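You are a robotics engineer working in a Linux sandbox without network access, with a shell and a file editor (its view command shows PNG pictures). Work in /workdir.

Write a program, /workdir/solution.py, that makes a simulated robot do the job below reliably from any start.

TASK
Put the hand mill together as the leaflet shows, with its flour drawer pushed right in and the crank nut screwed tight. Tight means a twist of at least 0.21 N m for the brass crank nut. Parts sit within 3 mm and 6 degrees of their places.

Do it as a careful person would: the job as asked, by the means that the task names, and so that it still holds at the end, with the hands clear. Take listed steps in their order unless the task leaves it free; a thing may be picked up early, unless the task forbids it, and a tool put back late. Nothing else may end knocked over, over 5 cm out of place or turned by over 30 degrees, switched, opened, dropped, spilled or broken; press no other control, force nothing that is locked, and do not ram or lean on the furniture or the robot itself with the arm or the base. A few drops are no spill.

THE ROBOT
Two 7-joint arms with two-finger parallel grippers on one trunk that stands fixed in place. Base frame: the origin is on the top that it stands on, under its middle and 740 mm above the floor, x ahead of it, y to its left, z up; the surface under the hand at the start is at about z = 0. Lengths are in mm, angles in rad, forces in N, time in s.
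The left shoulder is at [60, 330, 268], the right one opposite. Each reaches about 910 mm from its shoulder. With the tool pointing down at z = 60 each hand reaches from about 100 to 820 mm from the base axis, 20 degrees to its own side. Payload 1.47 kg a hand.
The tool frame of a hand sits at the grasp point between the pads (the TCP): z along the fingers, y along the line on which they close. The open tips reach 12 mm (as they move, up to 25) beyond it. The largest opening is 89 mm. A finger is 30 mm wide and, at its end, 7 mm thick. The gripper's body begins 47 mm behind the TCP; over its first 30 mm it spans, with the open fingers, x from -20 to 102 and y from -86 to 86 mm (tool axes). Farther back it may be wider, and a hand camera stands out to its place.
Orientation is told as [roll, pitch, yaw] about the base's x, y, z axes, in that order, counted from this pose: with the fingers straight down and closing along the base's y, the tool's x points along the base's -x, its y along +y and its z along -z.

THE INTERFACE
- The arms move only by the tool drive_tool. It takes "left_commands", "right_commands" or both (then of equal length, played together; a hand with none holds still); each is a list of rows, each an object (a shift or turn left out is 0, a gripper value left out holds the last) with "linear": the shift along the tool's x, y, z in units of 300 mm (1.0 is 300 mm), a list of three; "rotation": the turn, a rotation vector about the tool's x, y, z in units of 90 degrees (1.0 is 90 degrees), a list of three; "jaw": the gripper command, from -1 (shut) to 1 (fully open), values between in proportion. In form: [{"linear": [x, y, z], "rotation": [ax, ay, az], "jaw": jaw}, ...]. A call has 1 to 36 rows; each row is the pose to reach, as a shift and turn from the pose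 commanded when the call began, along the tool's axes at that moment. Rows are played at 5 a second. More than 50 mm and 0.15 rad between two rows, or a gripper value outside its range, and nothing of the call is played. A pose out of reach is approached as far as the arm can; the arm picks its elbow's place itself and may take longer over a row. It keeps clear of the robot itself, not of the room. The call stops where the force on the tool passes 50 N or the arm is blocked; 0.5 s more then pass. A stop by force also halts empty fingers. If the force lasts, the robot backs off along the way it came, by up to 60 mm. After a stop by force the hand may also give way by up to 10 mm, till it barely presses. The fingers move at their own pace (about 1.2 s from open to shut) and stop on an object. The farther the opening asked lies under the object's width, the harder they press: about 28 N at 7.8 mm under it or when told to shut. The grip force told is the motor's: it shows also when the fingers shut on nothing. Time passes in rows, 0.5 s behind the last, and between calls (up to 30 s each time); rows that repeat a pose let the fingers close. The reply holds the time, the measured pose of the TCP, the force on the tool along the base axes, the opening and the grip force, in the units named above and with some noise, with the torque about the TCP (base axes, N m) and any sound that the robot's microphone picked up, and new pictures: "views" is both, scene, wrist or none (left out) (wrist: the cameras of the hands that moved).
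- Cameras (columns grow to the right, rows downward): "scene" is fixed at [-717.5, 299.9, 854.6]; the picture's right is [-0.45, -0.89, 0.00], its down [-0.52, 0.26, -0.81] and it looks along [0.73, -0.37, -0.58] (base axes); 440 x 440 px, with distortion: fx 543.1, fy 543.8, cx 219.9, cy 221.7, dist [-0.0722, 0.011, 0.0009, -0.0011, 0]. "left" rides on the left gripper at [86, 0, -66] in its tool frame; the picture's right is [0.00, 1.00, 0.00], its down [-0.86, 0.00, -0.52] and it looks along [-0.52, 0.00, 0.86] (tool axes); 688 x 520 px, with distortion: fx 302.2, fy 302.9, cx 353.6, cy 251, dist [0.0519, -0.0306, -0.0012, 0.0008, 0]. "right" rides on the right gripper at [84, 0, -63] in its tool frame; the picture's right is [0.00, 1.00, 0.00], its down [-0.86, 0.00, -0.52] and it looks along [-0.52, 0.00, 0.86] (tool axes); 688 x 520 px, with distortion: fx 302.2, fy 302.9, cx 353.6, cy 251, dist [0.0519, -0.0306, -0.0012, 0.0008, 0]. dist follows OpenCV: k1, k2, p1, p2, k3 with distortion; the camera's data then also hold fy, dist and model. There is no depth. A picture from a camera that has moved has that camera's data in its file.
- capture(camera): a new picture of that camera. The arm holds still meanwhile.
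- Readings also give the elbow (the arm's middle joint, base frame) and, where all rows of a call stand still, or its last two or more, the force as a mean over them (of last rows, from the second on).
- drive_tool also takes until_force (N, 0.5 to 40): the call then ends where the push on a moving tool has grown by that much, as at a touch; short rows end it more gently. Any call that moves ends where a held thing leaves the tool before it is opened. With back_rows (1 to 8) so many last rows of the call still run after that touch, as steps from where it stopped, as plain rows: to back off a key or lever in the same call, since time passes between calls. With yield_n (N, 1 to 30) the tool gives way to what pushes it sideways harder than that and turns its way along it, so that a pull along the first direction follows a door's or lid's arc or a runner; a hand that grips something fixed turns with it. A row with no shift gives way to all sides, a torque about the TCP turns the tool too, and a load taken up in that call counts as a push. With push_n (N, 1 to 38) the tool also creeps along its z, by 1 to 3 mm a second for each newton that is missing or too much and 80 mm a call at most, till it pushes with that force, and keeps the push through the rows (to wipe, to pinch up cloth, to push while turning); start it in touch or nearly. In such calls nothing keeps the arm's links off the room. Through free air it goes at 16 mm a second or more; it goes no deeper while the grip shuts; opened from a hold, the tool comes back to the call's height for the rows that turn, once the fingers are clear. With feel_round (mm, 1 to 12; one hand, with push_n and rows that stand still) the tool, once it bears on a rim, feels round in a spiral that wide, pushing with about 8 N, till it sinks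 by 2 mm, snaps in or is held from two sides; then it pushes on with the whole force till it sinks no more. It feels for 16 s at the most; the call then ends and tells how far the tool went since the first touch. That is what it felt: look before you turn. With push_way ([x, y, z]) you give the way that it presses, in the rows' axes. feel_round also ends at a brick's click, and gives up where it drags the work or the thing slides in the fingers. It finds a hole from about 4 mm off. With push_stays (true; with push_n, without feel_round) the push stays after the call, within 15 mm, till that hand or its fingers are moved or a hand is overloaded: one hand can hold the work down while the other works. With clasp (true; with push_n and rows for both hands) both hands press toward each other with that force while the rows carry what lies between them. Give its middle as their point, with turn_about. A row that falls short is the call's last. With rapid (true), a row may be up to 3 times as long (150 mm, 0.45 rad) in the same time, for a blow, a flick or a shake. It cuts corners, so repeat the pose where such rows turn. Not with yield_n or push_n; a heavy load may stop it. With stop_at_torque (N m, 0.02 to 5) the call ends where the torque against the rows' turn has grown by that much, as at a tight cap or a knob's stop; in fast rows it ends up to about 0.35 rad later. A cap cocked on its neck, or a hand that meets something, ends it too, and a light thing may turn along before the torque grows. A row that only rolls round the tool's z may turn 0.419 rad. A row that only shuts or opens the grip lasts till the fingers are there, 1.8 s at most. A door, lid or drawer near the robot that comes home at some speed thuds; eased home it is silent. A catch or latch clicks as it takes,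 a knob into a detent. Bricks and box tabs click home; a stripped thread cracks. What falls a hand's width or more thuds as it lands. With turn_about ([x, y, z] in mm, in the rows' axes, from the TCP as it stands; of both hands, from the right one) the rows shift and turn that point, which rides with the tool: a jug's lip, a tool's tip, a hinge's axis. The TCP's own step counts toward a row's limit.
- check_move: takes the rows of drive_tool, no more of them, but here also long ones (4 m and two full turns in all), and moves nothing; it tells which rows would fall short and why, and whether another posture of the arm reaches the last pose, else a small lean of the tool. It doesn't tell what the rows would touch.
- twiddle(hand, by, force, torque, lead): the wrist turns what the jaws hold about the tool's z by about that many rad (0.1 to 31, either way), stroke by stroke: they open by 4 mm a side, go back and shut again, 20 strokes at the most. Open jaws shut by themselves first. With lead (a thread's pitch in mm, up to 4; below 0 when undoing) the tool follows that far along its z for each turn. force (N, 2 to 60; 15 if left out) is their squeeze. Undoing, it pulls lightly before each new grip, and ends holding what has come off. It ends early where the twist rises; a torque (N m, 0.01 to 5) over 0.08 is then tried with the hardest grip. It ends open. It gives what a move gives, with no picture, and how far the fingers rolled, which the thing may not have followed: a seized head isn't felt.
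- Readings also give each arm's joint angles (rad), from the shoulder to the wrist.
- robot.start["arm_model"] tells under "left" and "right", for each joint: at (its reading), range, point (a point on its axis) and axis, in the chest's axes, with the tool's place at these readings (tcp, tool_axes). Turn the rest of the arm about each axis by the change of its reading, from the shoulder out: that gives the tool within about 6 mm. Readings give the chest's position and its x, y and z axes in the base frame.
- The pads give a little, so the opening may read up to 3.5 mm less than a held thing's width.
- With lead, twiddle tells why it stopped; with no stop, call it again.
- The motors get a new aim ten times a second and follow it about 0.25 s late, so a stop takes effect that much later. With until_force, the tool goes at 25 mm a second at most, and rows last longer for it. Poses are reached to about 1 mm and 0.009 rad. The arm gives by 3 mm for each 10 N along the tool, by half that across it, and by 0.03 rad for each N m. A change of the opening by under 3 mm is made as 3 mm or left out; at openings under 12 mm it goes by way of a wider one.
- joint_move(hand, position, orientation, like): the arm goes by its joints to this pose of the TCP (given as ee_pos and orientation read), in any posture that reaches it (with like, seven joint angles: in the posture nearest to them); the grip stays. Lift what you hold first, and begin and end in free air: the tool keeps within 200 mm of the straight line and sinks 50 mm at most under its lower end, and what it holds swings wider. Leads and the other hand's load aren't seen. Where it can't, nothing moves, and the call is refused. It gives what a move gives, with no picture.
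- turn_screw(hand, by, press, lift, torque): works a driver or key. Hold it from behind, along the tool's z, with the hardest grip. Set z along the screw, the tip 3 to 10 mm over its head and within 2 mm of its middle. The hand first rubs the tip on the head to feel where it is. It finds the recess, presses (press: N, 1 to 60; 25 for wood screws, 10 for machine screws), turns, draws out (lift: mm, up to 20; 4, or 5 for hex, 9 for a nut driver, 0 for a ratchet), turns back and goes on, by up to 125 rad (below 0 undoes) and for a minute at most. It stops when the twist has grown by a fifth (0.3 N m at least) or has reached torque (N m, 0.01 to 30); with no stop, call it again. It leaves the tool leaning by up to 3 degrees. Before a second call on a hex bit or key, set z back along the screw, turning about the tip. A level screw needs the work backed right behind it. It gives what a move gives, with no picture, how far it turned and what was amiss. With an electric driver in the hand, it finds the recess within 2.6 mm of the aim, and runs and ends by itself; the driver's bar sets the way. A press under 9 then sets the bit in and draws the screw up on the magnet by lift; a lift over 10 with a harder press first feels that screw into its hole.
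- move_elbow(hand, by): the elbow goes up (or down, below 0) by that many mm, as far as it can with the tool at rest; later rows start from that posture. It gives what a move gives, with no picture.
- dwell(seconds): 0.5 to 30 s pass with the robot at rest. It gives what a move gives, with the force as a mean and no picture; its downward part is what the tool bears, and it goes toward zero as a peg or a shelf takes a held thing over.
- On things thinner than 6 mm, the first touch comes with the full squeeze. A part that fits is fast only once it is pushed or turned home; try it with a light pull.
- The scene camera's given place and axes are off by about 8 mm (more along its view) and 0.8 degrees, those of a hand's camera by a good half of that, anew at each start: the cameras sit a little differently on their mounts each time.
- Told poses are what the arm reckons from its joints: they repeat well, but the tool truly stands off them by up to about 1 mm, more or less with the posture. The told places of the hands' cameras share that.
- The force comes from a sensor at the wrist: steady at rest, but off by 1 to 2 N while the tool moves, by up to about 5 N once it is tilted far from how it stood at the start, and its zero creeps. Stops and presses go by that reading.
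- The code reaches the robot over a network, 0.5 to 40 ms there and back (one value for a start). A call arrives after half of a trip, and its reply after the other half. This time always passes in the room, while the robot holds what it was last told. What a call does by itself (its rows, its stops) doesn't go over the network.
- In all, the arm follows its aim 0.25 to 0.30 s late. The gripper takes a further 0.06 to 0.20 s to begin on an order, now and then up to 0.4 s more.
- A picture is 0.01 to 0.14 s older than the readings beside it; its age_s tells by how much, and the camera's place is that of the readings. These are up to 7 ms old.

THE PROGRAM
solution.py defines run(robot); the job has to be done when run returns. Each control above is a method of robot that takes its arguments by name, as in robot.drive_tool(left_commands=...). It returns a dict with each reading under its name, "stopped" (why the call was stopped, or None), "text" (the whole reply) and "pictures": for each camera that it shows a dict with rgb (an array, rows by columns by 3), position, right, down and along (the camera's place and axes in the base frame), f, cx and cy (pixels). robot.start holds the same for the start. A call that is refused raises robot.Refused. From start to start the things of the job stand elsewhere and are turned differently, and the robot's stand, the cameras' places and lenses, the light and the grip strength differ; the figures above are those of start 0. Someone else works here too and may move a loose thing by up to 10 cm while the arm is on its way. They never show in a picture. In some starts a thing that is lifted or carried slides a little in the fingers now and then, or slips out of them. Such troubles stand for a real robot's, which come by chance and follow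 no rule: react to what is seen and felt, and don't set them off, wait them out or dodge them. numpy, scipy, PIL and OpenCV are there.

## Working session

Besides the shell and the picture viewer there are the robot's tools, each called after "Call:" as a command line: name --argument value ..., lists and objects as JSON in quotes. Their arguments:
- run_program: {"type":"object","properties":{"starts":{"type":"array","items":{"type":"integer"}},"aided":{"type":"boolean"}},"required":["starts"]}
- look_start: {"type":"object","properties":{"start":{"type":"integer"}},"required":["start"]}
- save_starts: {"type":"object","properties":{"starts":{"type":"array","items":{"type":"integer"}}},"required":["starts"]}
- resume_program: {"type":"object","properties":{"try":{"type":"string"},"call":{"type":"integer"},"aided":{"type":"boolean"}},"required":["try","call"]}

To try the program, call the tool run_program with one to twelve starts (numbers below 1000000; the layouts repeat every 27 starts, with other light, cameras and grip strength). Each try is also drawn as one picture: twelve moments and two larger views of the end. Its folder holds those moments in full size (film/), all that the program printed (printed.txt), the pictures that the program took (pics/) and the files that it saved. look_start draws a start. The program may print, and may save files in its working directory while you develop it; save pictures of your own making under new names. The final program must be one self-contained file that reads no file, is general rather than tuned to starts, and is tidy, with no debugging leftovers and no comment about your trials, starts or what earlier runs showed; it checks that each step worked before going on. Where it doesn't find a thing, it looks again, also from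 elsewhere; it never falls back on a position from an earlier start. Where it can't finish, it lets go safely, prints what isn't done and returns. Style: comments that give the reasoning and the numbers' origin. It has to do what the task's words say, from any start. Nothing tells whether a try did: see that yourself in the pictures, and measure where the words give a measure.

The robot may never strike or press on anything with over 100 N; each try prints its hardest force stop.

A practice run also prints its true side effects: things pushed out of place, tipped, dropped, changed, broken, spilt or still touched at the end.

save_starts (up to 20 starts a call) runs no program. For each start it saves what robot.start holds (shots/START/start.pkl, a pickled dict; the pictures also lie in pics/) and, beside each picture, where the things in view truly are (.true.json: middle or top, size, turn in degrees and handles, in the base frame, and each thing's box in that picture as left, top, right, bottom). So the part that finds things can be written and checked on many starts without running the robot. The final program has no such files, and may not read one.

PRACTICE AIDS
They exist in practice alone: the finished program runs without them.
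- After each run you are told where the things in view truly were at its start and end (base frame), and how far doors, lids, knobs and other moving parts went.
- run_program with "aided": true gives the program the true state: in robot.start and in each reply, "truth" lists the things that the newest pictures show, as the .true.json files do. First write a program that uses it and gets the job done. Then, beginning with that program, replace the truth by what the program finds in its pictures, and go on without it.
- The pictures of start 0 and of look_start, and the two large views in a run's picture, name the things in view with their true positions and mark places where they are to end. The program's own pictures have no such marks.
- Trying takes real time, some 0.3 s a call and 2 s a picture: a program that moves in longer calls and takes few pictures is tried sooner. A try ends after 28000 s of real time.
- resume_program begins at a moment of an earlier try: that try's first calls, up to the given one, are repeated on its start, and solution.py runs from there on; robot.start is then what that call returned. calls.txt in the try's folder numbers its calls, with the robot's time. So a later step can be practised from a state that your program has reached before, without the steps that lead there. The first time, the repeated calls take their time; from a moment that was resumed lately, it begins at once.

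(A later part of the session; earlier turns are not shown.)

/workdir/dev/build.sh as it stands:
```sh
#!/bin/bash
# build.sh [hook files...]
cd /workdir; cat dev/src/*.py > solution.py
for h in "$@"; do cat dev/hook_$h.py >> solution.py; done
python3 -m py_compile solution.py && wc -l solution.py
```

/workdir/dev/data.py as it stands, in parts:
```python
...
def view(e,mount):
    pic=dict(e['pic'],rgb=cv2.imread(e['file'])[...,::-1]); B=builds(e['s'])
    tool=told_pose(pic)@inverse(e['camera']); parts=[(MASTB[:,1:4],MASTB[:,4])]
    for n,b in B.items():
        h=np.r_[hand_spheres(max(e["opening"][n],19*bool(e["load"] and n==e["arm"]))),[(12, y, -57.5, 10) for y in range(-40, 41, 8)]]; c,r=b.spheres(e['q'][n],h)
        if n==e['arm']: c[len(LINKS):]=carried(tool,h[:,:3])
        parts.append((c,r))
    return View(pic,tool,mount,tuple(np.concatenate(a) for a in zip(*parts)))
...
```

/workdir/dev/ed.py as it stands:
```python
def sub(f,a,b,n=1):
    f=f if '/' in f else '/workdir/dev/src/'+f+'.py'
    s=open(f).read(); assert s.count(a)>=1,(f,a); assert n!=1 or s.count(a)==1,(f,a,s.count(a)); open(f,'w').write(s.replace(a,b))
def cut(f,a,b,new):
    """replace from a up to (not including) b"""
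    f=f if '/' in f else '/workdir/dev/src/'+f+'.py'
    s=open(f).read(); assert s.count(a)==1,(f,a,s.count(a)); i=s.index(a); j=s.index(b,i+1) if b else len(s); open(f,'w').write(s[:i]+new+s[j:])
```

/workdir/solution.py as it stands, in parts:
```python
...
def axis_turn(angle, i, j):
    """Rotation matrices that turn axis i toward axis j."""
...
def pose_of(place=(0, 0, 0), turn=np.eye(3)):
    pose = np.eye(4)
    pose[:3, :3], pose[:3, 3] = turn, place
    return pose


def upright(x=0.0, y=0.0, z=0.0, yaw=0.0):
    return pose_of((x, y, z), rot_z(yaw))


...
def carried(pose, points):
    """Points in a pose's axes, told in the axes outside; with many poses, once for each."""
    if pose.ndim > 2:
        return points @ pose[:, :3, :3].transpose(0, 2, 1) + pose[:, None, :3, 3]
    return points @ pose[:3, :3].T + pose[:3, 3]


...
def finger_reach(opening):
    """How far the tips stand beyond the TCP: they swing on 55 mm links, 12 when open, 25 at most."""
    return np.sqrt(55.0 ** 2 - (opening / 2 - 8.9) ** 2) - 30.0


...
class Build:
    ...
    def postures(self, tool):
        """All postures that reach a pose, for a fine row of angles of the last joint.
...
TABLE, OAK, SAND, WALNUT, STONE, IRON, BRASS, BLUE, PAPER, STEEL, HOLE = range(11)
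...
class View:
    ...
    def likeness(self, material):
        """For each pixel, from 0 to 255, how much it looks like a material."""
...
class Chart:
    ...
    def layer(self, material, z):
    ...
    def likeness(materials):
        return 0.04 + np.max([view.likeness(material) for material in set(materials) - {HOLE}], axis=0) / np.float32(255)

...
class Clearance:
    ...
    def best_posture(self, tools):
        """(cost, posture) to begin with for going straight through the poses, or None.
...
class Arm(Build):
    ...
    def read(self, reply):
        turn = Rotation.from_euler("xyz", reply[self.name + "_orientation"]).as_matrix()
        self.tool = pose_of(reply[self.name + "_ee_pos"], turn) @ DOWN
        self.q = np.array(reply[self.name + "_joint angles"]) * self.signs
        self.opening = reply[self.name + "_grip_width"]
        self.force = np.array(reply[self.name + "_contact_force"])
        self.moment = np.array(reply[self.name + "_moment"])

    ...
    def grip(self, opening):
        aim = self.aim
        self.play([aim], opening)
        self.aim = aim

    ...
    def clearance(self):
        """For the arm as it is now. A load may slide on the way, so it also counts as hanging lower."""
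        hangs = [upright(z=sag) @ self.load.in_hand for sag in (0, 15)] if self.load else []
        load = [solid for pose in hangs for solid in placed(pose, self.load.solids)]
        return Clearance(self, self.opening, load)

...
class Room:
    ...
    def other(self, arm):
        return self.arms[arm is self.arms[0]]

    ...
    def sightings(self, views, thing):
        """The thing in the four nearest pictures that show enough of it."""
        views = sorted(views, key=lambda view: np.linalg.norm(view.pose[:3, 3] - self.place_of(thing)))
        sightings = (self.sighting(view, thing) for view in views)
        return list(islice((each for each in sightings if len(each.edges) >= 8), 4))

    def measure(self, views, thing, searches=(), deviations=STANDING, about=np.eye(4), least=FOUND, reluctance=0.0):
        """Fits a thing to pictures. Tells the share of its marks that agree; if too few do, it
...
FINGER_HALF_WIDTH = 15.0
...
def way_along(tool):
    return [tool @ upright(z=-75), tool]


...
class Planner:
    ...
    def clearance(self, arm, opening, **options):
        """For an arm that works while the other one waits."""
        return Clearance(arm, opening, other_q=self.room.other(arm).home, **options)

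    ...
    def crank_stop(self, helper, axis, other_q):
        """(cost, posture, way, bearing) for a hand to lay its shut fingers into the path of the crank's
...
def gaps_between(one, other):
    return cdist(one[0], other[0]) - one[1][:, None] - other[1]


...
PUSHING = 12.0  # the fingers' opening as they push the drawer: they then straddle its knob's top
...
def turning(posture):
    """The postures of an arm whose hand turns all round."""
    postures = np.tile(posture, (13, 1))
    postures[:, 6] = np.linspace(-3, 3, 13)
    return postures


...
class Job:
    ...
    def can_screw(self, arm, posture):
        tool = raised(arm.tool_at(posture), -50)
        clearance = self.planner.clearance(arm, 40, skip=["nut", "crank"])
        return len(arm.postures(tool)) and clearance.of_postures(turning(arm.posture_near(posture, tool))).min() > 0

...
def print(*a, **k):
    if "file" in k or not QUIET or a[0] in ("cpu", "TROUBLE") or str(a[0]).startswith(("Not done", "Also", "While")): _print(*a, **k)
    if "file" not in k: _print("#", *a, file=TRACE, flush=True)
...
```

Call:
run_program --starts '[150,177]' --aided true

```text
start 150: the program ran to its end; ended at 154 s after 78 calls; force stops 0; side effects: none; picture: runs/059_start150/film.png
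truly, at the start (base frame, mm): hand mill base middle [291.0, -272.0, 49.0], turned -62.0 degrees; flour drawer middle [213.0, -102.0, 20.0], turned -49.0 degrees; grey bed stone middle [528.0, -288.0, 12.0], turned -152.0 degrees; beige runner stone middle [433.0, -410.0, 20.0], turned -40.0 degrees; stone casing middle [360.0, 35.0, 33.0], turned -100.0 degrees; mill cover middle [141.0, -37.0, 14.0], turned 141.0 degrees; blue hopper middle [589.0, -187.0, 30.0], turned -166.0 degrees; drive shaft middle [693.0, -387.0, 80.0], turned -56.0 degrees; mill crank middle [241.0, 139.0, 23.0], turned -85.0 degrees; brass crank nut middle [511.0, -381.0, 9.0], turned -14.0 degrees; mill leaflet middle [625.0, 39.0, 133.0], turned -45.0 degrees
truly, at the end (base frame, mm): hand mill base middle [291.0, -271.0, 49.0], turned -62.0 degrees; flour drawer middle [265.0, -286.0, 35.0], turned -62.0 degrees; grey bed stone middle [528.0, -288.0, 12.0], turned -152.0 degrees; beige runner stone middle [433.0, -410.0, 20.0], turned -40.0 degrees; stone casing middle [360.0, 35.0, 33.0], turned -100.0 degrees; mill cover middle [141.0, -37.0, 14.0], turned 141.0 degrees; blue hopper middle [589.0, -187.0, 30.0], turned -166.0 degrees; drive shaft middle [693.0, -387.0, 80.0], turned -56.0 degrees; mill crank middle [241.0, 139.0, 23.0], turned -85.0 degrees; brass crank nut middle [511.0, -381.0, 9.0], turned -14.0 degrees
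While fitting the drawer: the drawer is not right in.
TROUBLE ->  drawer [ 218. -312.   18.] err [-1. -1.  2.] tilt 1/0 call 59
Not done: bed stone, runner stone, casing, cover, hopper, shaft, crank, nut (enough).
cpu 34 calls 78 pics 16 MB 460

start 177: the program ran to its end; ended at 153 s after 78 calls; force stops 0; side effects: none; picture: runs/059_start177/film.png
truly, at the start (base frame, mm): hand mill base middle [291.0, -271.0, 49.0], turned -62.0 degrees; flour drawer middle [213.0, -102.0, 20.0], turned -49.0 degrees; grey bed stone middle [528.0, -288.0, 12.0], turned -152.0 degrees; beige runner stone middle [433.0, -410.0, 20.0], turned -40.0 degrees; stone casing middle [360.0, 35.0, 33.0], turned -100.0 degrees; mill cover middle [141.0, -37.0, 14.0], turned 141.0 degrees; blue hopper middle [589.0, -187.0, 30.0], turned -166.0 degrees; drive shaft middle [693.0, -387.0, 80.0], turned -56.0 degrees; mill crank middle [241.0, 139.0, 23.0], turned -85.0 degrees; brass crank nut middle [511.0, -381.0, 9.0], turned -14.0 degrees; mill leaflet middle [625.0, 39.0, 133.0], turned -45.0 degrees
truly, at the end (base frame, mm): hand mill base middle [291.0, -271.0, 49.0], turned -62.0 degrees; flour drawer middle [264.0, -285.0, 35.0], turned -62.0 degrees; grey bed stone middle [528.0, -288.0, 12.0], turned -152.0 degrees; beige runner stone middle [433.0, -410.0, 20.0], turned -40.0 degrees; stone casing middle [360.0, 35.0, 33.0], turned -100.0 degrees; mill cover middle [141.0, -37.0, 14.0], turned 141.0 degrees; blue hopper middle [589.0, -187.0, 30.0], turned -166.0 degrees; drive shaft middle [693.0, -387.0, 80.0], turned -56.0 degrees; mill crank middle [241.0, 139.0, 23.0], turned -85.0 degrees; brass crank nut middle [511.0, -381.0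, 9.0], turned -14.0 degrees
While fitting the drawer: the drawer is not right in.
TROUBLE ->  drawer [ 235. -301.   13.] err [-1.  0. -3.] tilt 4/0 call 59
Not done: bed stone, runner stone, casing, cover, hopper, shaft, crank, nut (enough).
cpu 34 calls 78 pics 16 MB 474
```

```bash
cd /workdir; for s in 150 177; do grep "push_drawer\|# " runs/059_start$s/trace.txt | grep -v "leg<" | sed -n '/go_to_push/,$p' | cut -c1-220 | head -24; echo; done; grep -h "straight<push_drawer" runs/0[2-4][0-9]_start{15,123,96,42}/trace.txt 2>/dev/null | cut -c1-220; ls -d runs/*_start15 runs/*_start123 runs/*start42
```

```text
46 t=101.7 r play<grip<go_to_push<push_drawer 1  aim [ 221.7 -308.4  108.8] off [0.3 0.1 0.4] [-1. -2. -0.] F [-0.1 -0.2  0.1] M [ 0.03 -0.01 -0.01] w 12.4  
#   m check base 0.92 [ 1.3 -4.8  0.2] [-0.    0.   -0.01]
51 t=110.5 r play<straight<go<push_drawer 1  aim [ 183.  -329.9  131.4] off [-0.8  0.5 -0.2] [-1.  1. -2.] F [0.3 0.4 0.3] M [-0.03  0.02  0.  ] w 12.4  
52 t=113.9 r play<straight<push_drawer<advance 14 {'until_force': 5.0} aim [ 183.  -329.9   76.4] off [-0.4 -0.1  0.2] [-3.  3. -2.] F [-0.4  0.  -0.2] M [-0.01  0.    0.  ] w 12.4  
53 t=117.0 r play<straight<push_drawer<advance 18 {'until_force': 5.0} aim [ 219.1 -310.9   75.3] off [14.4 -0.1  5.3] [  2. 148.  -1.] F [-0.4  0.2 -0.4] M [-0.04 -0.01  0.01] w 12.4 stopped in row 13 (right hand): touc
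54 t=117.8 r play<straight<go<push_drawer 1  aim [ 200.2 -320.9   76. ] off [0.  0.  0.1] [  0. -17.   1.] F [-0.5  0.2  0. ] M [-0.04 -0.05  0.01] w 12.4  
55 t=119.0 r play<straight<go<push_drawer 3  aim [ 200.2 -320.9  131. ] off [1.2 0.1 1. ] [ -0. -19.   0.] F [-0.2 -0.6 -0.2] M [ 0.06  0.01 -0.06] w 12.4  
#   m check base 0.92 [-1.   4.8  0.1] [0.   0.   0.01]
#   m push_drawer drawer 0.0 [0. 0. 0.] [0. 0. 0.]
# While fitting the drawer: the drawer is not right in.
#   m check base 1.0 [ 0.1 -0.6  0.6] [ 0. -0.  0.]
#   m check cover 0.98 [ 0.8 -1.1  0.1] [ 0. -0.  0.]
# TROUBLE ->  drawer [ 218. -312.   18.] err [-1. -1.  2.] tilt 1/0 call 59
60 t=125.2 r play<grip<go_to_push<push_drawer 1  aim [ 200.2 -320.9  176. ] off [1.3 0.4 1.4] [ -0. -18.   0.] F [0.2 0.3 0. ] M [-0.05  0.02 -0.01] w 12.0  
#   m check base 0.91 [-0.4  0.6 -0.5] [ 0. -0.  0.]
63 t=127.1 r play<straight<go<push_drawer 1  aim [ 204.2 -319.   131.5] off [ 0.4  0.6 -0.2] [-2. -2.  3.] F [-0.4  0.   0.4] M [ 0.   -0.06  0.  ] w 12.0  
64 t=130.5 r play<straight<push_drawer<advance 14 {'until_force': 5.0} aim [ 204.2 -319.    76.5] off [-0.4  0.2  0.2] [-2. -0.  3.] F [-0.2  0.  -0.2] M [ 0.   -0.01 -0.01] w 12.0  
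65 t=133.0 r play<straight<push_drawer<advance 10 {'until_force': 5.0} aim [ 223.3 -308.6   75.5] off [-0.2 -0.1 -0.1] [ 0.  1. -1.] F [-0.3  0.   0.6] M [ 0.   -0.07 -0.01] w 12.0  
66 t=136.0 r play<straight<push_drawer<advance 16 {'until_force': 5.0} aim [ 240.  -299.5   75.5] off [ 7.4 -0.2  2.6] [ 0.  3. -1.] F [-0.4 -0.4  0.3] M [-0.05  0.01 -0.02] w 12.0 stopped in row 12 (right hand): touch 
67 t=136.8 r play<straight<go<push_drawer 1  aim [ 227.9 -306.3   76. ] off [-0.3  0.2  0.1] [-2. -2. -0.] F [-0.3 -0.4 -0.1] M [ 0.05 -0.04 -0.02] w 12.0  
68 t=138.0 r play<straight<go<push_drawer 3  aim [ 227.9 -306.3  131. ] off [0.1 0.1 0.3] [-0. -4.  0.] F [-0.2 -0.3 -0.3] M [ 0.02  0.   -0.02] w 12.0  
#   m check base 0.98 [ 0.1 -0.3 -0.2] [ 0. -0. -0.]
#   m push_drawer drawer 0.0 [0. 0. 0.] [0. 0. 0.]
# Not done: bed stone, runner stone, casing, cover, hopper, shaft, crank, nut (enough).

46 t=101.6 r play<grip<go_to_push<push_drawer 1  aim [ 222.3 -308.   113. ] off [0.8 0.5 0.3] [ 3. -4. -1.] F [-0.4  0.5  0.6] M [-0.05 -0.08  0.03] w 11.9  
#   m check base 1.0 [-0.2 -0.6 -0.6] [ 0.  0. -0.]
51 t=110.2 r play<straight<go<push_drawer 1  aim [ 186.1 -327.   130.5] off [-0.2 -0.   0.4] [ 1. -0. -1.] F [-0.4  0.9  1.9] M [ 0.   -0.22  0.12] w 11.9  
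52 t=113.6 r play<straight<push_drawer<advance 14 {'until_force': 5.0} aim [ 186.1 -327.    75.5] off [ 0.1 -0.1  0.2] [ 2.  2. -2.] F [-0.2  1.2  2.4] M [ 0.   -0.25  0.12] w 11.9  
53 t=118.0 r play<straight<push_drawer<advance 17 {'until_force': 5.0} aim [ 221.8 -307.9   74.4] off [-0.5 -0.4 -0.3] [-2.  2. -1.] F [-0.6  0.5  0.9] M [-0.04 -0.13  0.05] w 11.9 stopped in row 17 (right hand): touch 
54 t=118.8 r play<straight<go<push_drawer 1  aim [ 217.2 -310.8   74.5] off [0.1 0.7 0.1] [0. 0. 0.] F [-0.1  0.4  1.1] M [-0.02 -0.07  0.02] w 11.9  
55 t=119.9 r play<straight<go<push_drawer 3  aim [ 217.2 -310.8  129.5] off [0.4 0.8 0.1] [-0. -2. -0.] F [-0.2  0.5  0.4] M [-0.05 -0.07  0.04] w 11.9  
#   m check base 0.96 [-0.1  0.8 -0.8] [0. 0. 0.]
#   m push_drawer drawer 0.0 [0. 0. 0.] [0. 0. 0.]
# While fitting the drawer: the drawer is not right in.
#   m check base 1.0 [ 0.1 -0.1  1. ] [-0.  0. -0.]
#   m check runner stone 0.9 [-1.1 -0.1 -0.2] [0.   0.   0.05]
#   m check cover 0.97 [ 0.2  0.1 -0. ] [ 0. -0.  0.]
# TROUBLE ->  drawer [ 235. -301.   13.] err [-1.  0. -3.] tilt 4/0 call 59
60 t=126.2 r play<grip<go_to_push<push_drawer 1  aim [ 217.2 -310.8  174.5] off [0.8 0.9 0.4] [-0.  1.  0.] F [0.1 0.6 0.8] M [-0.05 -0.03  0.02] w 11.5  
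#   m check base 0.98 [-0.2 -0.3 -0.4] [0. 0. 0.]
63 t=128.0 r play<straight<go<push_drawer 1  aim [ 216.9 -311.   129.2] off [-0.  -0.4 -0.3] [-3.  2.  4.] F [-0.2  0.5  0.8] M [-0.04 -0.06  0.04] w 11.5  
64 t=131.3 r play<straight<push_drawer<advance 14 {'until_force': 5.0} aim [ 216.9 -311.    74.2] off [0.  0.3 0.5] [-3.  2.  4.] F [-0.1  0.3  0.9] M [-0.01 -0.06  0.04] w 11.5  
65 t=132.5 r play<straight<push_drawer<advance 3 {'until_force': 5.0} aim [ 222.5 -308.    74.2] off [-0.   0.2  0. ] [-3.  2.  4.] F [-0.5  0.3  1.3] M [-0.04 -0.08  0.03] w 11.5  
66 t=135.7 r play<straight<push_drawer<advance 16 {'until_force': 5.0} aim [ 239.2 -298.9   74.2] off [7.2 0.3 2.9] [-3.  2.  4.] F [-1.1 -0.7  1.1] M [-0.05 -0.05  0.03] w 11.5 stopped in row 13 (right hand): touch 
67 t=136.4 r play<straight<go<push_drawer 1  aim [ 226.9 -305.2   74.4] off [-0.6 -0.3 -0.2] [-0. -2. -0.] F [-0.2  0.4  0.6] M [-0.03 -0.05  0.03] w 11.5  
68 t=137.6 r play<straight<go<push_drawer 3  aim [ 226.9 -305.2  129.4] off [ 0.1 -0.3 -0.3] [ 0. -4. -0.] F [-0.3  0.8  0.5] M [-0.11 -0.07  0.05] w 11.5  
#   m check base 0.98 [0.2 0.4 0. ] [-0. -0.  0.]
#   m push_drawer drawer 0.0 [0. 0. 0.] [0. 0. 0.]

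51 t=103.8 r play<straight<push_drawer<advance 14 {'until_force': 5.0} aim [ 176.3 -334.3   64.4] off [ 26.    0.1 -24.8] [ 3. -2.  0.] F [-0.1 -0.5 -0.5] M [ 0.02  0.02 -0.04] w 36.0  {'right hand out of reach, approach
59 t=114.9 r play<straight<push_drawer<advance 14 {'until_force': 5.0} aim [ 182.5 -330.3   64.3] off [0.5 0.2 0.3] [2. 0. 2.] F [-0.4 -0.9 -0.4] M [ 0.03  0.04 -0.07] w 36.0  
60 t=119.6 r play<straight<push_drawer<advance 21 {'until_force': 5.0} aim [ 225.8 -306.7   64.9] off [0.  0.1 0.1] [-2. -2.  0.] F [-0.2 -0.4 -0.5] M [ 0.04 -0.02 -0.01] w 36.0  
61 t=121.3 r play<straight<push_drawer<advance 16 {'until_force': 5.0} aim [ 242.5 -297.6   64.9] off [13.8 -0.1  5.7] [ 1. -4.  2.] F [-1.1 -1.1  0. ] M [ 0.01 -0.03 -0.03] w 36.0 stopped in row 6 (right hand): touch 
82 t=152.4 r play<straight<push_drawer<advance 14 {'until_force': 5.0} aim [ 218.4 -310.7   64.9] off [ 0.1 -0.2  0.4] [-1.  3.  2.] F [-0.2 -0.4 -0.3] M [ 0.05 -0.02 -0.01] w 36.0  
83 t=153.1 r play<straight<push_drawer<advance 1 {'until_force': 5.0} aim [ 219.6 -310.    64.9] off [ 0.2 -0.   0.5] [-2.  2.  2.] F [-0.4 -0.2 -0.3] M [ 0.03 -0.06  0.01] w 36.0  
84 t=156.2 r play<straight<push_drawer<advance 16 {'until_force': 5.0} aim [ 236.3 -300.9   64.9] off [ 7.5 -0.1  3. ] [-2.  3.  2.] F [-1.4 -1.1  0.1] M [-0.01  0.   -0.02] w 36.0 stopped in row 13 (right hand): touch 
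53 t=111.4 r play<straight<push_drawer<advance 14 {'until_force': 5.0} aim [ 185.6 -329.    73.8] off [ 0.1 -0.3  0.3] [ 3. -1.  1.] F [-0.1 -0.6 -0.7] M [ 0.02  0.04 -0.06] w 12.2  
54 t=115.7 r play<straight<push_drawer<advance 19 {'until_force': 5.0} aim [ 223.8 -308.2   74.5] off [ 0.3  0.1 -0.4] [ 3.  0. -2.] F [-0.4 -0.5 -0.5] M [ 0.06 -0.04 -0.02] w 12.2  
55 t=118.7 r play<straight<push_drawer<advance 16 {'until_force': 5.0} aim [ 240.5 -299.1   74.5] off [ 8.  -0.1  3.3] [ 5.  1. -2.] F [-1.2 -1.6  0. ] M [ 0.03  0.01 -0.02] w 12.2 stopped in row 12 (right hand): touch 
runs/019_start15
runs/032_start15
runs/033_start15
runs/037_start15ls: cannot access 'runs/*_start123': No such file or directory
ls: cannot access 'runs/*start42': No such file or directory
```

```bash
cd /workdir/dev; ./build.sh; awk 'length>120 {print FILENAME":"FNR": "$0}' src/*.py; grep -n -i "trial\|start [0-9]\|earlier run\|debug\|TODO" ../solution.py; grep -n "print(" ../solution.py; python3 -m pyflakes ../solution.py 2>&1 | head
```

```text
2995 solution.py
src/20_parts.py:133:             return np.concatenate([circle(3, 143.4, NEAR, -1), circle(3, 143.4, FAR)] + outline_of_wall(eye, 3.9, 131, 3.9, 141))
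src/22_mill.py:82:                 rectangle(-27.7, 27.7, 0, 69.7, 30.5, NEAR, sides=(1, 2, 3)), rectangle(-30.7, 30.7, -7.8, 0, 39, NEAR)], []),
src/22_mill.py:87:     "cover": ([circle(31.3, 0), circle(-19.6, 0), circle(41.7, 7, FAR), circle(41.7, 15, NEAR), circle(27, 27, NEAR)], []),
src/22_mill.py:92:               *[line((x, y, z0), (x, y, z1), (x / 7, y / 7, 0)) for x, y in product((-5, 5), repeat=2) for z0, z1 in ((0, 18), (119, 129.5))]),
src/34_find.py:45:             self.layers[material, z] = (total if material == TABLE else total / (0.05 + weights)).reshape(len(self.xs), -1)
src/36_hunt.py:16:         return 0.04 + np.max([view.likeness(material) for material in set(materials) - {HOLE}], axis=0) / np.float32(255)
src/36_hunt.py:109:         covered = np.concatenate([sum(cutout.covered(batch, self.grains) for cutout in self.cutouts) for batch in batches])
src/36_hunt.py:127:         self.supports = Solids(self.solids[-1:] + [solid for solid in self.solids if Solids([solid]).distance(place) < reach])
src/50_room.py:62:         parts = [arm.spheres(arm.q, np.r_[hand_spheres(max(arm.opening, 19 * bool(arm.load))), edge]) for arm in self.arms]
src/50_room.py:97:                 others += placed((view.tool if view.mount is arm.mount else arm.tool) @ arm.load.in_hand, arm.load.solids)
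src/50_room.py:131:         return self.measure(views, thing, searches_for(thing, 8), STANDING if thing.on_table else PERCHED, reluctance=0.06)
src/50_room.py:187:             self.measure([view], shaft, [moves(1, 1, 10, step=1), moves(z=2, yaw=0.8, step=1)], any_way_up(shaft), pose_of(shaft.middle), 0)
src/50_room.py:188:             marks.append(sum(2 * each.strength(each.pose[None])[0] - len(each.edges) for each in self.sightings([view], shaft)))
src/55_plan.py:79:                                    skip=[thing.name], load_skip=["base", "crank", "holder"][:2 + (thing.name == "shaft")])
src/55_plan.py:150:                 tips = upright(*top - shift / 4 + [0, 0, 2 + 8 * abs(lean)], bearing) @ turn @ pose_of(turn=axis_turn(lean, 1, 2))
src/57_right.py:25:     spheres = np.concatenate([hand_spheres(shut)] + [hand_spheres(opening) - [0, 0, back, 0] for back in (0, 20, 40, 60)])
src/57_right.py:45:                             for rank, grip in enumerate(grips[arm]) for turn, lean in product(grip.turns, (0, 0.2, -0.2))
src/57_right.py:53:                 for cost, grip, grasp, taking in self.takes[self.room.other(giver)] if gaps_between(giving, taking).min() > 3.5)
src/57_right.py:116:             taking = giving and self.planner.clearance(taker, grip.opening, skip=[thing.name]).best_posture(way_along(pose @ take))
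src/57_right.py:119:                                     taker.spheres(taker.posture_near(taking[1], pose @ take), hand_spheres(grip.opening)))
src/60_job.py:60:     DrawerStep("drawer", [Grip(56, 70, tips, 0.4, (0, y), SIDES) for tips, y in ((8, 19), (8, 29), (14, 19))], "base", 15, 15, 1),
src/60_job.py:90:     edges = carried(tool, np.array(list(product((FINGER_HALF_WIDTH, -FINGER_HALF_WIDTH), [0], finger_reach(PUSHING) - np.arange(40)))))
src/60_job.py:136:         grips = dict.fromkeys(self.room.arms, step.grips + SPARING_GRIPS.get(step.name, []) + SPARE_GRIPS.get(step.name, []))
src/60_job.py:207:         slides = np.array([pose_of(-slide * arm.tool[2, :3] * [1, 0, 1]) for slide in np.arange(-5, np.clip(thing.height - arm.hold.tips, 20, 40), 0.5)])
src/60_job.py:492:             stations = (start, 70, lean + further), (start, 15, lean + further), (max(start, end - 9), 15, lean), (end, 15, lean)
src/60_job.py:692:                 stop = self.can_screw(arm, postures[k]) and self.planner.crank_stop(self.room.other(arm), axis, turning(postures[k]))
src/60_job.py:725:         if self.room.sightings(views, part) and not self.room.measure(views, part, deviations=[1, 1, 1, 0.01, 0.01, 0.05]):
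src/60_job.py:753:         perches.append((self.things["holder"].pose @ IN_HOLDER, 0) if thing is self.shaft else (raised(last, -10), last[2, 3]))
src/60_job.py:770:         near_mill = [thing for thing in room.standing() if thing in lost and not thing.on_table and self.from_axis(thing) < 150]
src/60_job.py:781:                     if apart(thing.pose, arm.tool) < 400 and room.sightings(views, thing) and not room.check(views, thing)]
2904:        print(f"Not done: {', '.join(step.name for step in self.left)} ({trouble}).")
2911:                print(f"Also, {further}.")
2973:                print(f"While fitting the {step.name}: {trouble}.")
2987:            print(f"Done: all parts are in place, and the nut bore a twist of {self.twist:.2f} N m.")
python3.13: No module named pyflakes
```

```bash
cd /workdir/dev; cp ../solution.py /tmp/before.py; cat > wrapl.py <<'EOF'
import glob,io,tokenize,ast
# break over-long lines at the best place inside brackets, aligned with the opening bracket
for f in sorted(glob.glob('src/*.py')):
    for _ in range(3):
        src=open(f).read(); lines=src.split('\n'); stack=[]; cands={}; prev=None
        for t in tokenize.generate_tokens(io.StringIO(src).readline):
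            r,c=t.start
            if stack and prev and prev.end[0]==r and len(lines[r-1])>120 and t.type not in (tokenize.NL,tokenize.COMMENT):
                w=0 if t.string in('for',) else 0.3 if prev.string==',' else 0.5 if t.string in('if','else','+','and') else None
                if w is not None and t.string not in ')]' and c<=121 and stack[-1]+len(lines[r-1])-c<=120:
                    cands.setdefault(r,[]).append((len(stack)+w+abs(c-85)/400,c,stack[-1]))
            if t.type==tokenize.OP and t.string in '([{': stack.append(c+1)
            elif t.type==tokenize.OP and t.string in ')]}': stack.pop()
            prev=t
        for r in sorted(cands,reverse=True):
            _,c,ind=min(cands[r]); l=lines[r-1]
            lines[r-1:r]=[l[:c].rstrip(),' '*ind+l[c:]]
        open(f,'w').write('\n'.join(lines))
EOF
python3 wrapl.py; ./build.sh; python3 -c "
import ast;print(ast.dump(ast.parse(open('/tmp/before.py').read()))==ast.dump(ast.parse(open('/workdir/solution.py').read())))"; diff /tmp/before.py ../solution.py | grep '^>' | cut -c3-; awk 'length>120' ../solution.py
```

```text
3025 solution.py
True
            return np.concatenate([circle(3, 143.4, NEAR, -1), circle(3, 143.4, FAR)]
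                                  + outline_of_wall(eye, 3.9, 131, 3.9, 141))
                rectangle(-27.7, 27.7, 0, 69.7, 30.5, NEAR, sides=(1, 2, 3)),
                rectangle(-30.7, 30.7, -7.8, 0, 39, NEAR)], []),
    "cover": ([circle(31.3, 0), circle(-19.6, 0), circle(41.7, 7, FAR), circle(41.7, 15, NEAR), circle(27, 27, NEAR)],
              []),
              *[line((x, y, z0), (x, y, z1), (x / 7, y / 7, 0)) for x, y in product((-5, 5), repeat=2)
                for z0, z1 in ((0, 18), (119, 129.5))]),
            self.layers[material, z] = (total if material == TABLE else total / (0.05 + weights)).reshape(len(self.xs),
                                                                                                          -1)
        return 0.04 + np.max([view.likeness(material) for material in set(materials) - {HOLE}],
                             axis=0) / np.float32(255)
        covered = np.concatenate([sum(cutout.covered(batch, self.grains) for cutout in self.cutouts)
                                  for batch in batches])
        self.supports = Solids(self.solids[-1:]
                               + [solid for solid in self.solids if Solids([solid]).distance(place) < reach])
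        parts = [arm.spheres(arm.q, np.r_[hand_spheres(max(arm.opening, 19 * bool(arm.load))), edge])
                 for arm in self.arms]
                others += placed((view.tool if view.mount is arm.mount else arm.tool) @ arm.load.in_hand,
                                 arm.load.solids)
        return self.measure(views, thing, searches_for(thing, 8),
                            STANDING if thing.on_table else PERCHED, reluctance=0.06)
            self.measure([view], shaft, [moves(1, 1, 10, step=1), moves(z=2, yaw=0.8, step=1)],
                         any_way_up(shaft), pose_of(shaft.middle), 0)
            marks.append(sum(2 * each.strength(each.pose[None])[0] - len(each.edges)
                             for each in self.sightings([view], shaft)))
                                   skip=[thing.name],
                                   load_skip=["base", "crank", "holder"][:2 + (thing.name == "shaft")])
                tips = upright(*top - shift / 4 + [0, 0, 2 + 8 * abs(lean)],
                               bearing) @ turn @ pose_of(turn=axis_turn(lean, 1, 2))
    spheres = np.concatenate([hand_spheres(shut)]
                             + [hand_spheres(opening) - [0, 0, back, 0] for back in (0, 20, 40, 60)])
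                            for rank, grip in enumerate(grips[arm])
                            for turn, lean in product(grip.turns, (0, 0.2, -0.2))
                for cost, grip, grasp,
                taking in self.takes[self.room.other(giver)] if gaps_between(giving, taking).min() > 3.5)
            taking = giving and self.planner.clearance(taker, grip.opening,
                                                       skip=[thing.name]).best_posture(way_along(pose @ take))
                                    taker.spheres(taker.posture_near(taking[1], pose @ take),
                                                  hand_spheres(grip.opening)))
    DrawerStep("drawer", [Grip(56, 70, tips, 0.4, (0, y), SIDES) for tips, y in ((8, 19), (8, 29), (14, 19))],
               "base", 15, 15, 1),
    edges = carried(tool, np.array(list(product((FINGER_HALF_WIDTH, -FINGER_HALF_WIDTH),
                                                [0], finger_reach(PUSHING) - np.arange(40)))))
        grips = dict.fromkeys(self.room.arms,
                              step.grips + SPARING_GRIPS.get(step.name, []) + SPARE_GRIPS.get(step.name, []))
        slides = np.array([pose_of(-slide * arm.tool[2, :3] * [1, 0, 1])
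                           for slide in np.arange(-5, np.clip(thing.height - arm.hold.tips, 20, 40), 0.5)])
            stations = (start, 70, lean + further), (start, 15, lean + further), (max(start, end - 9),
                                                                                  15, lean), (end, 15, lean)
                stop = self.can_screw(arm, postures[k]) and self.planner.crank_stop(self.room.other(arm),
                                                                                    axis, turning(postures[k]))
        if self.room.sightings(views, part) and not self.room.measure(views, part,
                                                                      deviations=[1, 1, 1, 0.01, 0.01, 0.05]):
        perches.append((self.things["holder"].pose @ IN_HOLDER, 0) if thing is self.shaft
                       else (raised(last, -10), last[2, 3]))
        near_mill = [thing for thing in room.standing() if thing in lost and not thing.on_table
                     and self.from_axis(thing) < 150]
                    if apart(thing.pose, arm.tool) < 400 and room.sightings(views, thing)
                    and not room.check(views, thing)]
```

```bash
cd /workdir/dev; cat > e.py <<'EOF'
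from ed import *
import re
def rs(f,pat,new):
    p='/workdir/dev/src/'+f+'.py'; s=open(p).read(); r,n=re.subn(r'\s+'.join(map(re.escape,pat.split())),lambda m:new,s); assert n==1,(f,pat,n); open(p,'w').write(r)
rs('34_find','self.layers[material, z] = (total if material == TABLE else total / (0.05 + weights)).reshape(len(self.xs), -1)',
'''layer = total if material == TABLE else total / (0.05 + weights)
            self.layers[material, z] = layer.reshape(len(self.xs), -1)''')
rs('36_hunt','return 0.04 + np.max([view.likeness(material) for material in set(materials) - {HOLE}], axis=0) / np.float32(255)',
'''likenesses = [view.likeness(material) for material in set(materials) - {HOLE}]
        return 0.04 + np.max(likenesses, axis=0) / np.float32(255)''')
rs('55_plan','tips = upright(*top - shift / 4 + [0, 0, 2 + 8 * abs(lean)], bearing) @ turn @ pose_of(turn=axis_turn(lean, 1, 2))',
'''tips = (upright(*top - shift / 4 + [0, 0, 2 + 8 * abs(lean)], bearing)
                        @ turn @ pose_of(turn=axis_turn(lean, 1, 2)))''')
rs('57_right','for cost, grip, grasp, taking in self.takes[self.room.other(giver)] if gaps_between(giving, taking).min() > 3.5)',
'''for cost, grip, grasp, taking in self.takes[self.room.other(giver)]
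                if gaps_between(giving, taking).min() > 3.5)''')
rs('57_right','taking = giving and self.planner.clearance(taker, grip.opening, skip=[thing.name]).best_posture(way_along(pose @ take))',
'''taking = giving and (self.planner.clearance(taker, grip.opening, skip=[thing.name])
                                 .best_posture(way_along(pose @ take)))''')
rs('60_job','edges = carried(tool, np.array(list(product((FINGER_HALF_WIDTH, -FINGER_HALF_WIDTH), [0], finger_reach(PUSHING) - np.arange(40)))))',
'''edges = product((FINGER_HALF_WIDTH, -FINGER_HALF_WIDTH), [0], finger_reach(PUSHING) - np.arange(40))
    edges = carried(tool, np.array(list(edges)))''')
rs('60_job','stations = (start, 70, lean + further), (start, 15, lean + further), (max(start, end - 9), 15, lean), (end, 15, lean)',
'''stations = [(start, 70, lean + further), (start, 15, lean + further),
                        (max(start, end - 9), 15, lean), (end, 15, lean)]''')
rs('60_job','stop = self.can_screw(arm, postures[k]) and self.planner.crank_stop(self.room.other(arm), axis, turning(postures[k]))',
'''stop = (self.can_screw(arm, postures[k])
                        and self.planner.crank_stop(self.room.other(arm), axis, turning(postures[k])))''')
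rs('60_job','if self.room.sightings(views, part) and not self.room.measure(views, part, deviations=[1, 1, 1, 0.01, 0.01, 0.05]):',
'''if (self.room.sightings(views, part)
                and not self.room.measure(views, part, deviations=[1, 1, 1, 0.01, 0.01, 0.05])):''')
EOF
python3 e.py; ./build.sh; python3 - <<'EOF'
import ast,difflib
a,b=[ast.unparse(ast.parse(open(f).read())).split('\n') for f in('/tmp/before.py','/workdir/solution.py')]
print('\n'.join(l for l in difflib.unified_diff(a,b,n=1,lineterm='')))
EOF
rm -rf src_v16; cp -r src src_v16; cp ../solution.py final_a.py
```

```text
3025 solution.py
--- 
+++ 
@@ -641,3 +641,4 @@
                     weights[cells] += weight
-            self.layers[material, z] = (total if material == TABLE else total / (0.05 + weights)).reshape(len(self.xs), -1)
+            layer = total if material == TABLE else total / (0.05 + weights)
+            self.layers[material, z] = layer.reshape(len(self.xs), -1)
         return self.layers[material, z]
@@ -702,3 +703,4 @@
     def likeness(materials):
-        return 0.04 + np.max([view.likeness(material) for material in set(materials) - {HOLE}], axis=0) / np.float32(255)
+        likenesses = [view.likeness(material) for material in set(materials) - {HOLE}]
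+        return 0.04 + np.max(likenesses, axis=0) / np.float32(255)
 
@@ -1808,3 +1810,4 @@
     tool = Grip(PUSHING, PUSHING, 39 - 8 * np.cos(lean), lean).tool(turn, lean)
-    edges = carried(tool, np.array(list(product((FINGER_HALF_WIDTH, -FINGER_HALF_WIDTH), [0], finger_reach(PUSHING) - np.arange(40)))))
+    edges = product((FINGER_HALF_WIDTH, -FINGER_HALF_WIDTH), [0], finger_reach(PUSHING) - np.arange(40))
+    edges = carried(tool, np.array(list(edges)))
     return upright(y=-edges[edges[:, 2] < 39, 1].max() - 8) @ tool
@@ -2183,3 +2186,3 @@
         for further, arm, lean, turn in product((0, 0.2, 0.4), self.room.arms, (0, 0.2, -0.2, 0.4, -0.4), SIDES):
-            stations = ((start, 70, lean + further), (start, 15, lean + further), (max(start, end - 9), 15, lean), (end, 15, lean))
+            stations = [(start, 70, lean + further), (start, 15, lean + further), (max(start, end - 9), 15, lean), (end, 15, lean)]
             way = [self.mill.pose @ upright(0, y, z) @ pushing(turn, each) for y, z, each in stations]
```

Call:
run_program --starts '[200,205,210,215,220,225]'

```text
start 200: the program ran to its end; ended at 875 s after 484 calls; force stops 0; side effects: none; picture: runs/060_start200/film.png
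truly, at the start (base frame, mm): hand mill base middle [298.0, -51.0, 49.0], turned -138.0 degrees; flour drawer middle [195.0, -173.0, 20.0], turned -30.0 degrees; grey bed stone middle [359.0, -246.0, 12.0], turned 132.0 degrees; beige runner stone middle [486.0, -147.0, 20.0], turned 14.0 degrees; stone casing middle [232.0, -336.0, 33.0], turned -28.0 degrees; mill cover middle [99.0, 207.0, 14.0], turned -138.0 degrees; blue hopper middle [397.0, -566.0, 30.0], turned -132.0 degrees; drive shaft middle [575.0, -390.0, 80.0], turned -33.0 degrees; mill crank middle [176.0, 112.0, 23.0], turned 30.0 degrees; brass crank nut middle [435.0, -286.0, 9.0], turned -29.0 degrees; mill leaflet middle [536.0, 42.0, 133.0], turned -45.0 degrees; shaft holder middle [575.0, -390.0, 20.0], turned -33.0 degrees
truly, at the end (base frame, mm): hand mill base middle [298.0, -51.0, 49.0], turned -138.0 degrees; flour drawer middle [278.0, -29.0, 35.0], turned -138.0 degrees; beige runner stone middle [312.0, -66.0, 106.0], turned -135.0 degrees; stone casing middle [312.0, -66.0, 95.0], turned -143.0 degrees; mill cover middle [312.0, -67.0, 135.0], turned 128.0 degrees; blue hopper middle [312.0, -67.0, 164.0], turned -63.0 degrees; drive shaft middle [312.0, -67.0, 182.0], turned -137.0 degrees; mill crank middle [309.0, -70.0, 251.0], turned -136.0 degrees; brass crank nut middle [312.0, -68.0, 248.0], turned 23.0 degrees
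Done: all parts are in place, and the nut bore a twist of 0.31 N m.

start 205: the program ran to its end; ended at 805 s after 431 calls; force stops 0; side effects: none; picture: runs/060_start205/film.png
truly, at the start (base frame, mm): hand mill base middle [216.0, -122.0, 49.0], turned -162.0 degrees; flour drawer middle [247.0, 192.0, 20.0], turned 10.0 degrees; grey bed stone middle [384.0, -185.0, 12.0], turned 127.0 degrees; beige runner stone middle [373.0, -314.0, 20.0], turned -5.0 degrees; stone casing middle [457.0, 184.0, 33.0], turned -87.0 degrees; mill cover middle [449.0, 409.0, 14.0], turned 18.0 degrees; blue hopper middle [432.0, -42.0, 30.0], turned -58.0 degrees; drive shaft middle [483.0, -352.0, 80.0], turned -76.0 degrees; mill crank middle [601.0, 356.0, 23.0], turned 5.0 degrees; brass crank nut middle [508.0, -244.0, 9.0], turned 22.0 degrees; mill leaflet middle [652.0, 30.0, 133.0], turned -92.0 degrees; shaft holder middle [483.0, -352.0, 20.0], turned -76.0 degrees
truly, at the end (base frame, mm): hand mill base middle [216.0, -122.0, 49.0], turned -162.0 degrees; flour drawer middle [206.0, -94.0, 35.0], turned -162.0 degrees; beige runner stone middle [221.0, -141.0, 106.0], turned -158.0 degrees; stone casing middle [222.0, -141.0, 95.0], turned -159.0 degrees; mill cover middle [221.0, -141.0, 135.0], turned 36.0 degrees; blue hopper middle [221.0, -141.0, 164.0], turned -42.0 degrees; drive shaft middle [221.0, -141.0, 182.0], turned -161.0 degrees; mill crank middle [218.0, -143.0, 251.0], turned -161.0 degrees
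While fitting the drawer: the fingers did not get round the drawer.
Done: all parts are in place, and the nut bore a twist of 0.32 N m.

start 210: the program ran to its end; ended at 975 s after 502 calls; force stops 0; side effects: none; picture: runs/060_start210/film.png
truly, at the start (base frame, mm): hand mill base middle [290.0, -289.0, 49.0], turned -39.0 degrees; flour drawer middle [183.0, -92.0, 20.0], turned 126.0 degrees; grey bed stone middle [589.0, -366.0, 12.0], turned 2.0 degrees; beige runner stone middle [593.0, -512.0, 20.0], turned -4.0 degrees; stone casing middle [421.0, -106.0, 33.0], turned -83.0 degrees; mill cover middle [285.0, 59.0, 14.0], turned 36.0 degrees; blue hopper middle [516.0, -257.0, 30.0], turned -31.0 degrees; drive shaft middle [719.0, -328.0, 80.0], turned -18.0 degrees; mill crank middle [158.0, 162.0, 23.0], turned -144.0 degrees; brass crank nut middle [423.0, -363.0, 9.0], turned -165.0 degrees; mill leaflet middle [591.0, 16.0, 133.0], turned -47.0 degrees
truly, at the end (base frame, mm): hand mill base middle [290.0, -289.0, 49.0], turned -39.0 degrees; flour drawer middle [271.0, -313.0, 35.0], turned -39.0 degrees; beige runner stone middle [302.0, -274.0, 106.0], turned 145.0 degrees; stone casing middle [302.0, -274.0, 95.0], turned -10.0 degrees; mill cover middle [301.0, -274.0, 135.0], turned 3.0 degrees; blue hopper middle [302.0, -274.0, 164.0], turned -23.0 degrees; drive shaft middle [302.0, -274.0, 182.0], turned -128.0 degrees; mill crank middle [306.0, -277.0, 251.0], turned -37.0 degrees; brass crank nut middle [302.0, -274.0, 248.0], turned -58.0 degrees
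While fitting the bed stone: the fingers did not get round the bed stone.
While fitting the hopper: the hopper slipped out of the fingers.
While fitting the crank: the crank slipped out of the fingers.
Done: all parts are in place, and the nut bore a twist of 0.31 N m.

start 215: the program ran to its end; ended at 780 s after 413 calls; force stops 0; side effects: none; picture: runs/060_start215/film.png
truly, at the start (base frame, mm): hand mill base middle [441.0, -127.0, 49.0], turned -36.0 degrees; flour drawer middle [192.0, -63.0, 20.0], turned 48.0 degrees; grey bed stone middle [483.0, -489.0, 12.0], turned 73.0 degrees; beige runner stone middle [427.0, -330.0, 20.0], turned 45.0 degrees; stone casing middle [333.0, 20.0, 33.0], turned -7.0 degrees; mill cover middle [116.0, 27.0, 14.0], turned -51.0 degrees; blue hopper middle [537.0, -280.0, 30.0], turned 53.0 degrees; drive shaft middle [717.0, -296.0, 80.0], turned -70.0 degrees; mill crank middle [222.0, 159.0, 23.0], turned -1.0 degrees; brass crank nut middle [517.0, -408.0, 9.0], turned -120.0 degrees; mill leaflet middle [629.0, 32.0, 133.0], turned -43.0 degrees
truly, at the end (base frame, mm): hand mill base middle [441.0, -127.0, 49.0], turned -36.0 degrees; flour drawer middle [424.0, -152.0, 35.0], turned -36.0 degrees; beige runner stone middle [454.0, -111.0, 106.0], turned -32.0 degrees; stone casing middle [454.0, -111.0, 95.0], turned 68.0 degrees; mill cover middle [453.0, -111.0, 135.0], turned 24.0 degrees; blue hopper middle [454.0, -111.0, 164.0], turned 62.0 degrees; drive shaft middle [454.0, -111.0, 182.0], turned -126.0 degrees; mill crank middle [458.0, -114.0, 251.0], turned -34.0 degrees; brass crank nut middle [454.0, -111.0, 248.0], turned -8.0 degrees
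Done: all parts are in place, and the nut bore a twist of 0.38 N m.

start 220: the program ran to its end; ended at 795 s after 413 calls; force stops 0; side effects: none; picture: runs/060_start220/film.png
truly, at the start (base frame, mm): hand mill base middle [403.0, -144.0, 49.0], turned -40.0 degrees; flour drawer middle [220.0, -302.0, 20.0], turned 167.0 degrees; grey bed stone middle [596.0, -458.0, 12.0], turned -130.0 degrees; beige runner stone middle [479.0, -392.0, 20.0], turned -79.0 degrees; stone casing middle [350.0, 31.0, 33.0], turned 81.0 degrees; mill cover middle [239.0, -45.0, 14.0], turned -76.0 degrees; blue hopper middle [621.0, -251.0, 30.0], turned -75.0 degrees; drive shaft middle [723.0, -341.0, 80.0], turned -24.0 degrees; mill crank middle [315.0, 258.0, 23.0], turned 99.0 degrees; brass crank nut middle [428.0, -303.0, 9.0], turned -16.0 degrees; mill leaflet middle [613.0, 49.0, 133.0], turned -48.0 degrees
truly, at the end (base frame, mm): hand mill base middle [403.0, -144.0, 49.0], turned -40.0 degrees; flour drawer middle [384.0, -168.0, 35.0], turned -40.0 degrees; beige runner stone middle [415.0, -129.0, 106.0], turned -129.0 degrees; stone casing middle [415.0, -129.0, 95.0], turned 41.0 degrees; mill cover middle [415.0, -129.0, 135.0], turned -109.0 degrees; blue hopper middle [415.0, -129.0, 164.0], turned -64.0 degrees; drive shaft middle [415.0, -129.0, 182.0], turned -42.0 degrees; mill crank middle [418.0, -132.0, 251.0], turned -41.0 degrees; brass crank nut middle [415.0, -129.0, 248.0], turned -156.0 degrees
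Done: all parts are in place, and the nut bore a twist of 0.32 N m.

start 225: the program ran to its end; ended at 808 s after 406 calls; force stops 1, the hardest at 50 N; side effects: none; picture: runs/060_start225/film.png
truly, at the start (base frame, mm): hand mill base middle [299.0, -250.0, 49.0], turned 135.0 degrees; flour drawer middle [198.0, -143.0, 20.0], turned -58.0 degrees; grey bed stone middle [566.0, -430.0, 12.0], turned 84.0 degrees; beige runner stone middle [458.0, -95.0, 20.0], turned 157.0 degrees; stone casing middle [320.0, 22.0, 33.0], turned -45.0 degrees; mill cover middle [117.0, -49.0, 14.0], turned 48.0 degrees; blue hopper middle [563.0, -215.0, 30.0], turned -41.0 degrees; drive shaft middle [743.0, -299.0, 80.0], turned -57.0 degrees; mill crank middle [304.0, 154.0, 23.0], turned 37.0 degrees; brass crank nut middle [710.0, -432.0, 9.0], turned -179.0 degrees; mill leaflet middle [628.0, 38.0, 133.0], turned -46.0 degrees
truly, at the end (base frame, mm): hand mill base middle [299.0, -250.0, 49.0], turned 135.0 degrees; flour drawer middle [320.0, -229.0, 35.0], turned 135.0 degrees; stone casing middle [285.0, -264.0, 95.0], turned -66.0 degrees; mill cover middle [285.0, -264.0, 135.0], turned -176.0 degrees; blue hopper middle [285.0, -264.0, 164.0], turned -63.0 degrees; drive shaft middle [285.0, -264.0, 182.0], turned 45.0 degrees; mill crank middle [282.0, -261.0, 251.0], turned 136.0 degrees; brass crank nut middle [285.0, -264.0, 248.0], turned -112.0 degrees
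While fitting the nut: the left arm met something on its way.
Done: all parts are in place, and the nut bore a twist of 0.31 N m.
```

```bash
cd /workdir; ls runs/060_start225 runs/060_start225/film; cat runs/060_start225/calls.txt | sed -n 255,345p | tr '\n' ';' | cut -c1-4000; ls runs/060_start225/pics | grep png | tail -32 | tr '\n' ' '
```

```text
runs/060_start225:
calls.txt
film
film.png
pics
printed.txt
solution.py

runs/060_start225/film:
00_0s.png
01_48s.png
02_72s.png
03_103s.png
04_130s.png
05_166s.png
06_207s.png
07_266s.png
08_329s.png
09_497s.png
10_665s.png
11_808s.png
255 428.5 s drive_tool;256 431.9 s drive_tool;257 431.9 s capture;258 497.1 s twiddle;259 559.2 s twiddle;260 597.6 s twiddle;261 598.4 s drive_tool;262 599.8 s drive_tool;263 600.8 s drive_tool;264 602.7 s joint_move;265 602.7 s capture;266 603.9 s drive_tool;267 609.9 s joint_move;268 612.2 s joint_move;269 614.0 s drive_tool;270 617.0 s drive_tool;271 617.0 s capture;272 620.4 s joint_move;273 622.5 s joint_move;274 624.4 s joint_move;275 625.9 s joint_move;276 627.4 s joint_move;277 628.2 s drive_tool;278 629.0 s joint_move;279 629.0 s capture;280 631.1 s drive_tool;281 633.9 s joint_move;282 635.5 s joint_move;283 637.2 s joint_move;284 638.7 s joint_move;285 640.2 s joint_move;286 641.8 s joint_move;287 644.1 s joint_move;288 646.3 s drive_tool;289 648.1 s joint_move;290 648.2 s capture;291 649.7 s drive_tool;292 651.9 s drive_tool;293 653.6 s drive_tool;294 654.6 s drive_tool;295 655.6 s drive_tool;296 656.6 s drive_tool;297 657.6 s drive_tool;298 658.6 s drive_tool;299 659.6 s drive_tool;300 660.6 s drive_tool;301 661.6 s drive_tool;302 662.6 s drive_tool;303 663.6 s drive_tool;304 664.6 s drive_tool;305 665.6 s drive_tool;306 666.6 s drive_tool;307 667.6 s drive_tool;308 668.6 s drive_tool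;309 669.5 s drive_tool;310 670.5 s drive_tool;311 671.5 s drive_tool;312 672.5 s drive_tool;313 673.5 s drive_tool;314 674.5 s drive_tool;315 675.5 s drive_tool;316 676.5 s drive_tool;317 677.5 s drive_tool;318 678.7 s drive_tool;319 680.1 s drive_tool;320 681.9 s joint_move;321 681.9 s capture;322 683.4 s drive_tool;323 685.6 s drive_tool;324 686.4 s drive_tool;325 687.6 s drive_tool;326 688.5 s drive_tool;327 689.8 s drive_tool;328 690.8 s drive_tool;329 692.1 s drive_tool;330 693.1 s drive_tool;331 694.3 s drive_tool;332 695.3 s drive_tool;333 696.5 s drive_tool;334 697.5 s drive_tool;335 699.1 s drive_tool;336 700.3 s drive_tool;337 701.5 s drive_tool;338 702.5 s drive_tool;339 703.7 s drive_tool;340 704.7 s drive_tool;341 706.9 s drive_tool;342 707.9 s drive_tool;343 709.3 s drive_tool;344 710.3 s drive_tool;345 711.7 s drive_tool;
189_right.png 193_right.png 199_right.png 205_right.png 210_right.png 213_right.png 217_right.png 223_right.png 232_right.png 239_right.png 242_right.png 247_right.png 252_right.png 264_right.png 268_right.png 271_right.png 275_right.png 281_right.png 290_right.png 294_right.png 305_right.png 311_left.png 319_right.png 331_right.png 363_right.png 402_right.png 404_right.png 427_right.png 429_right.png 438_right.png 440_right.png 448_right.png 
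```

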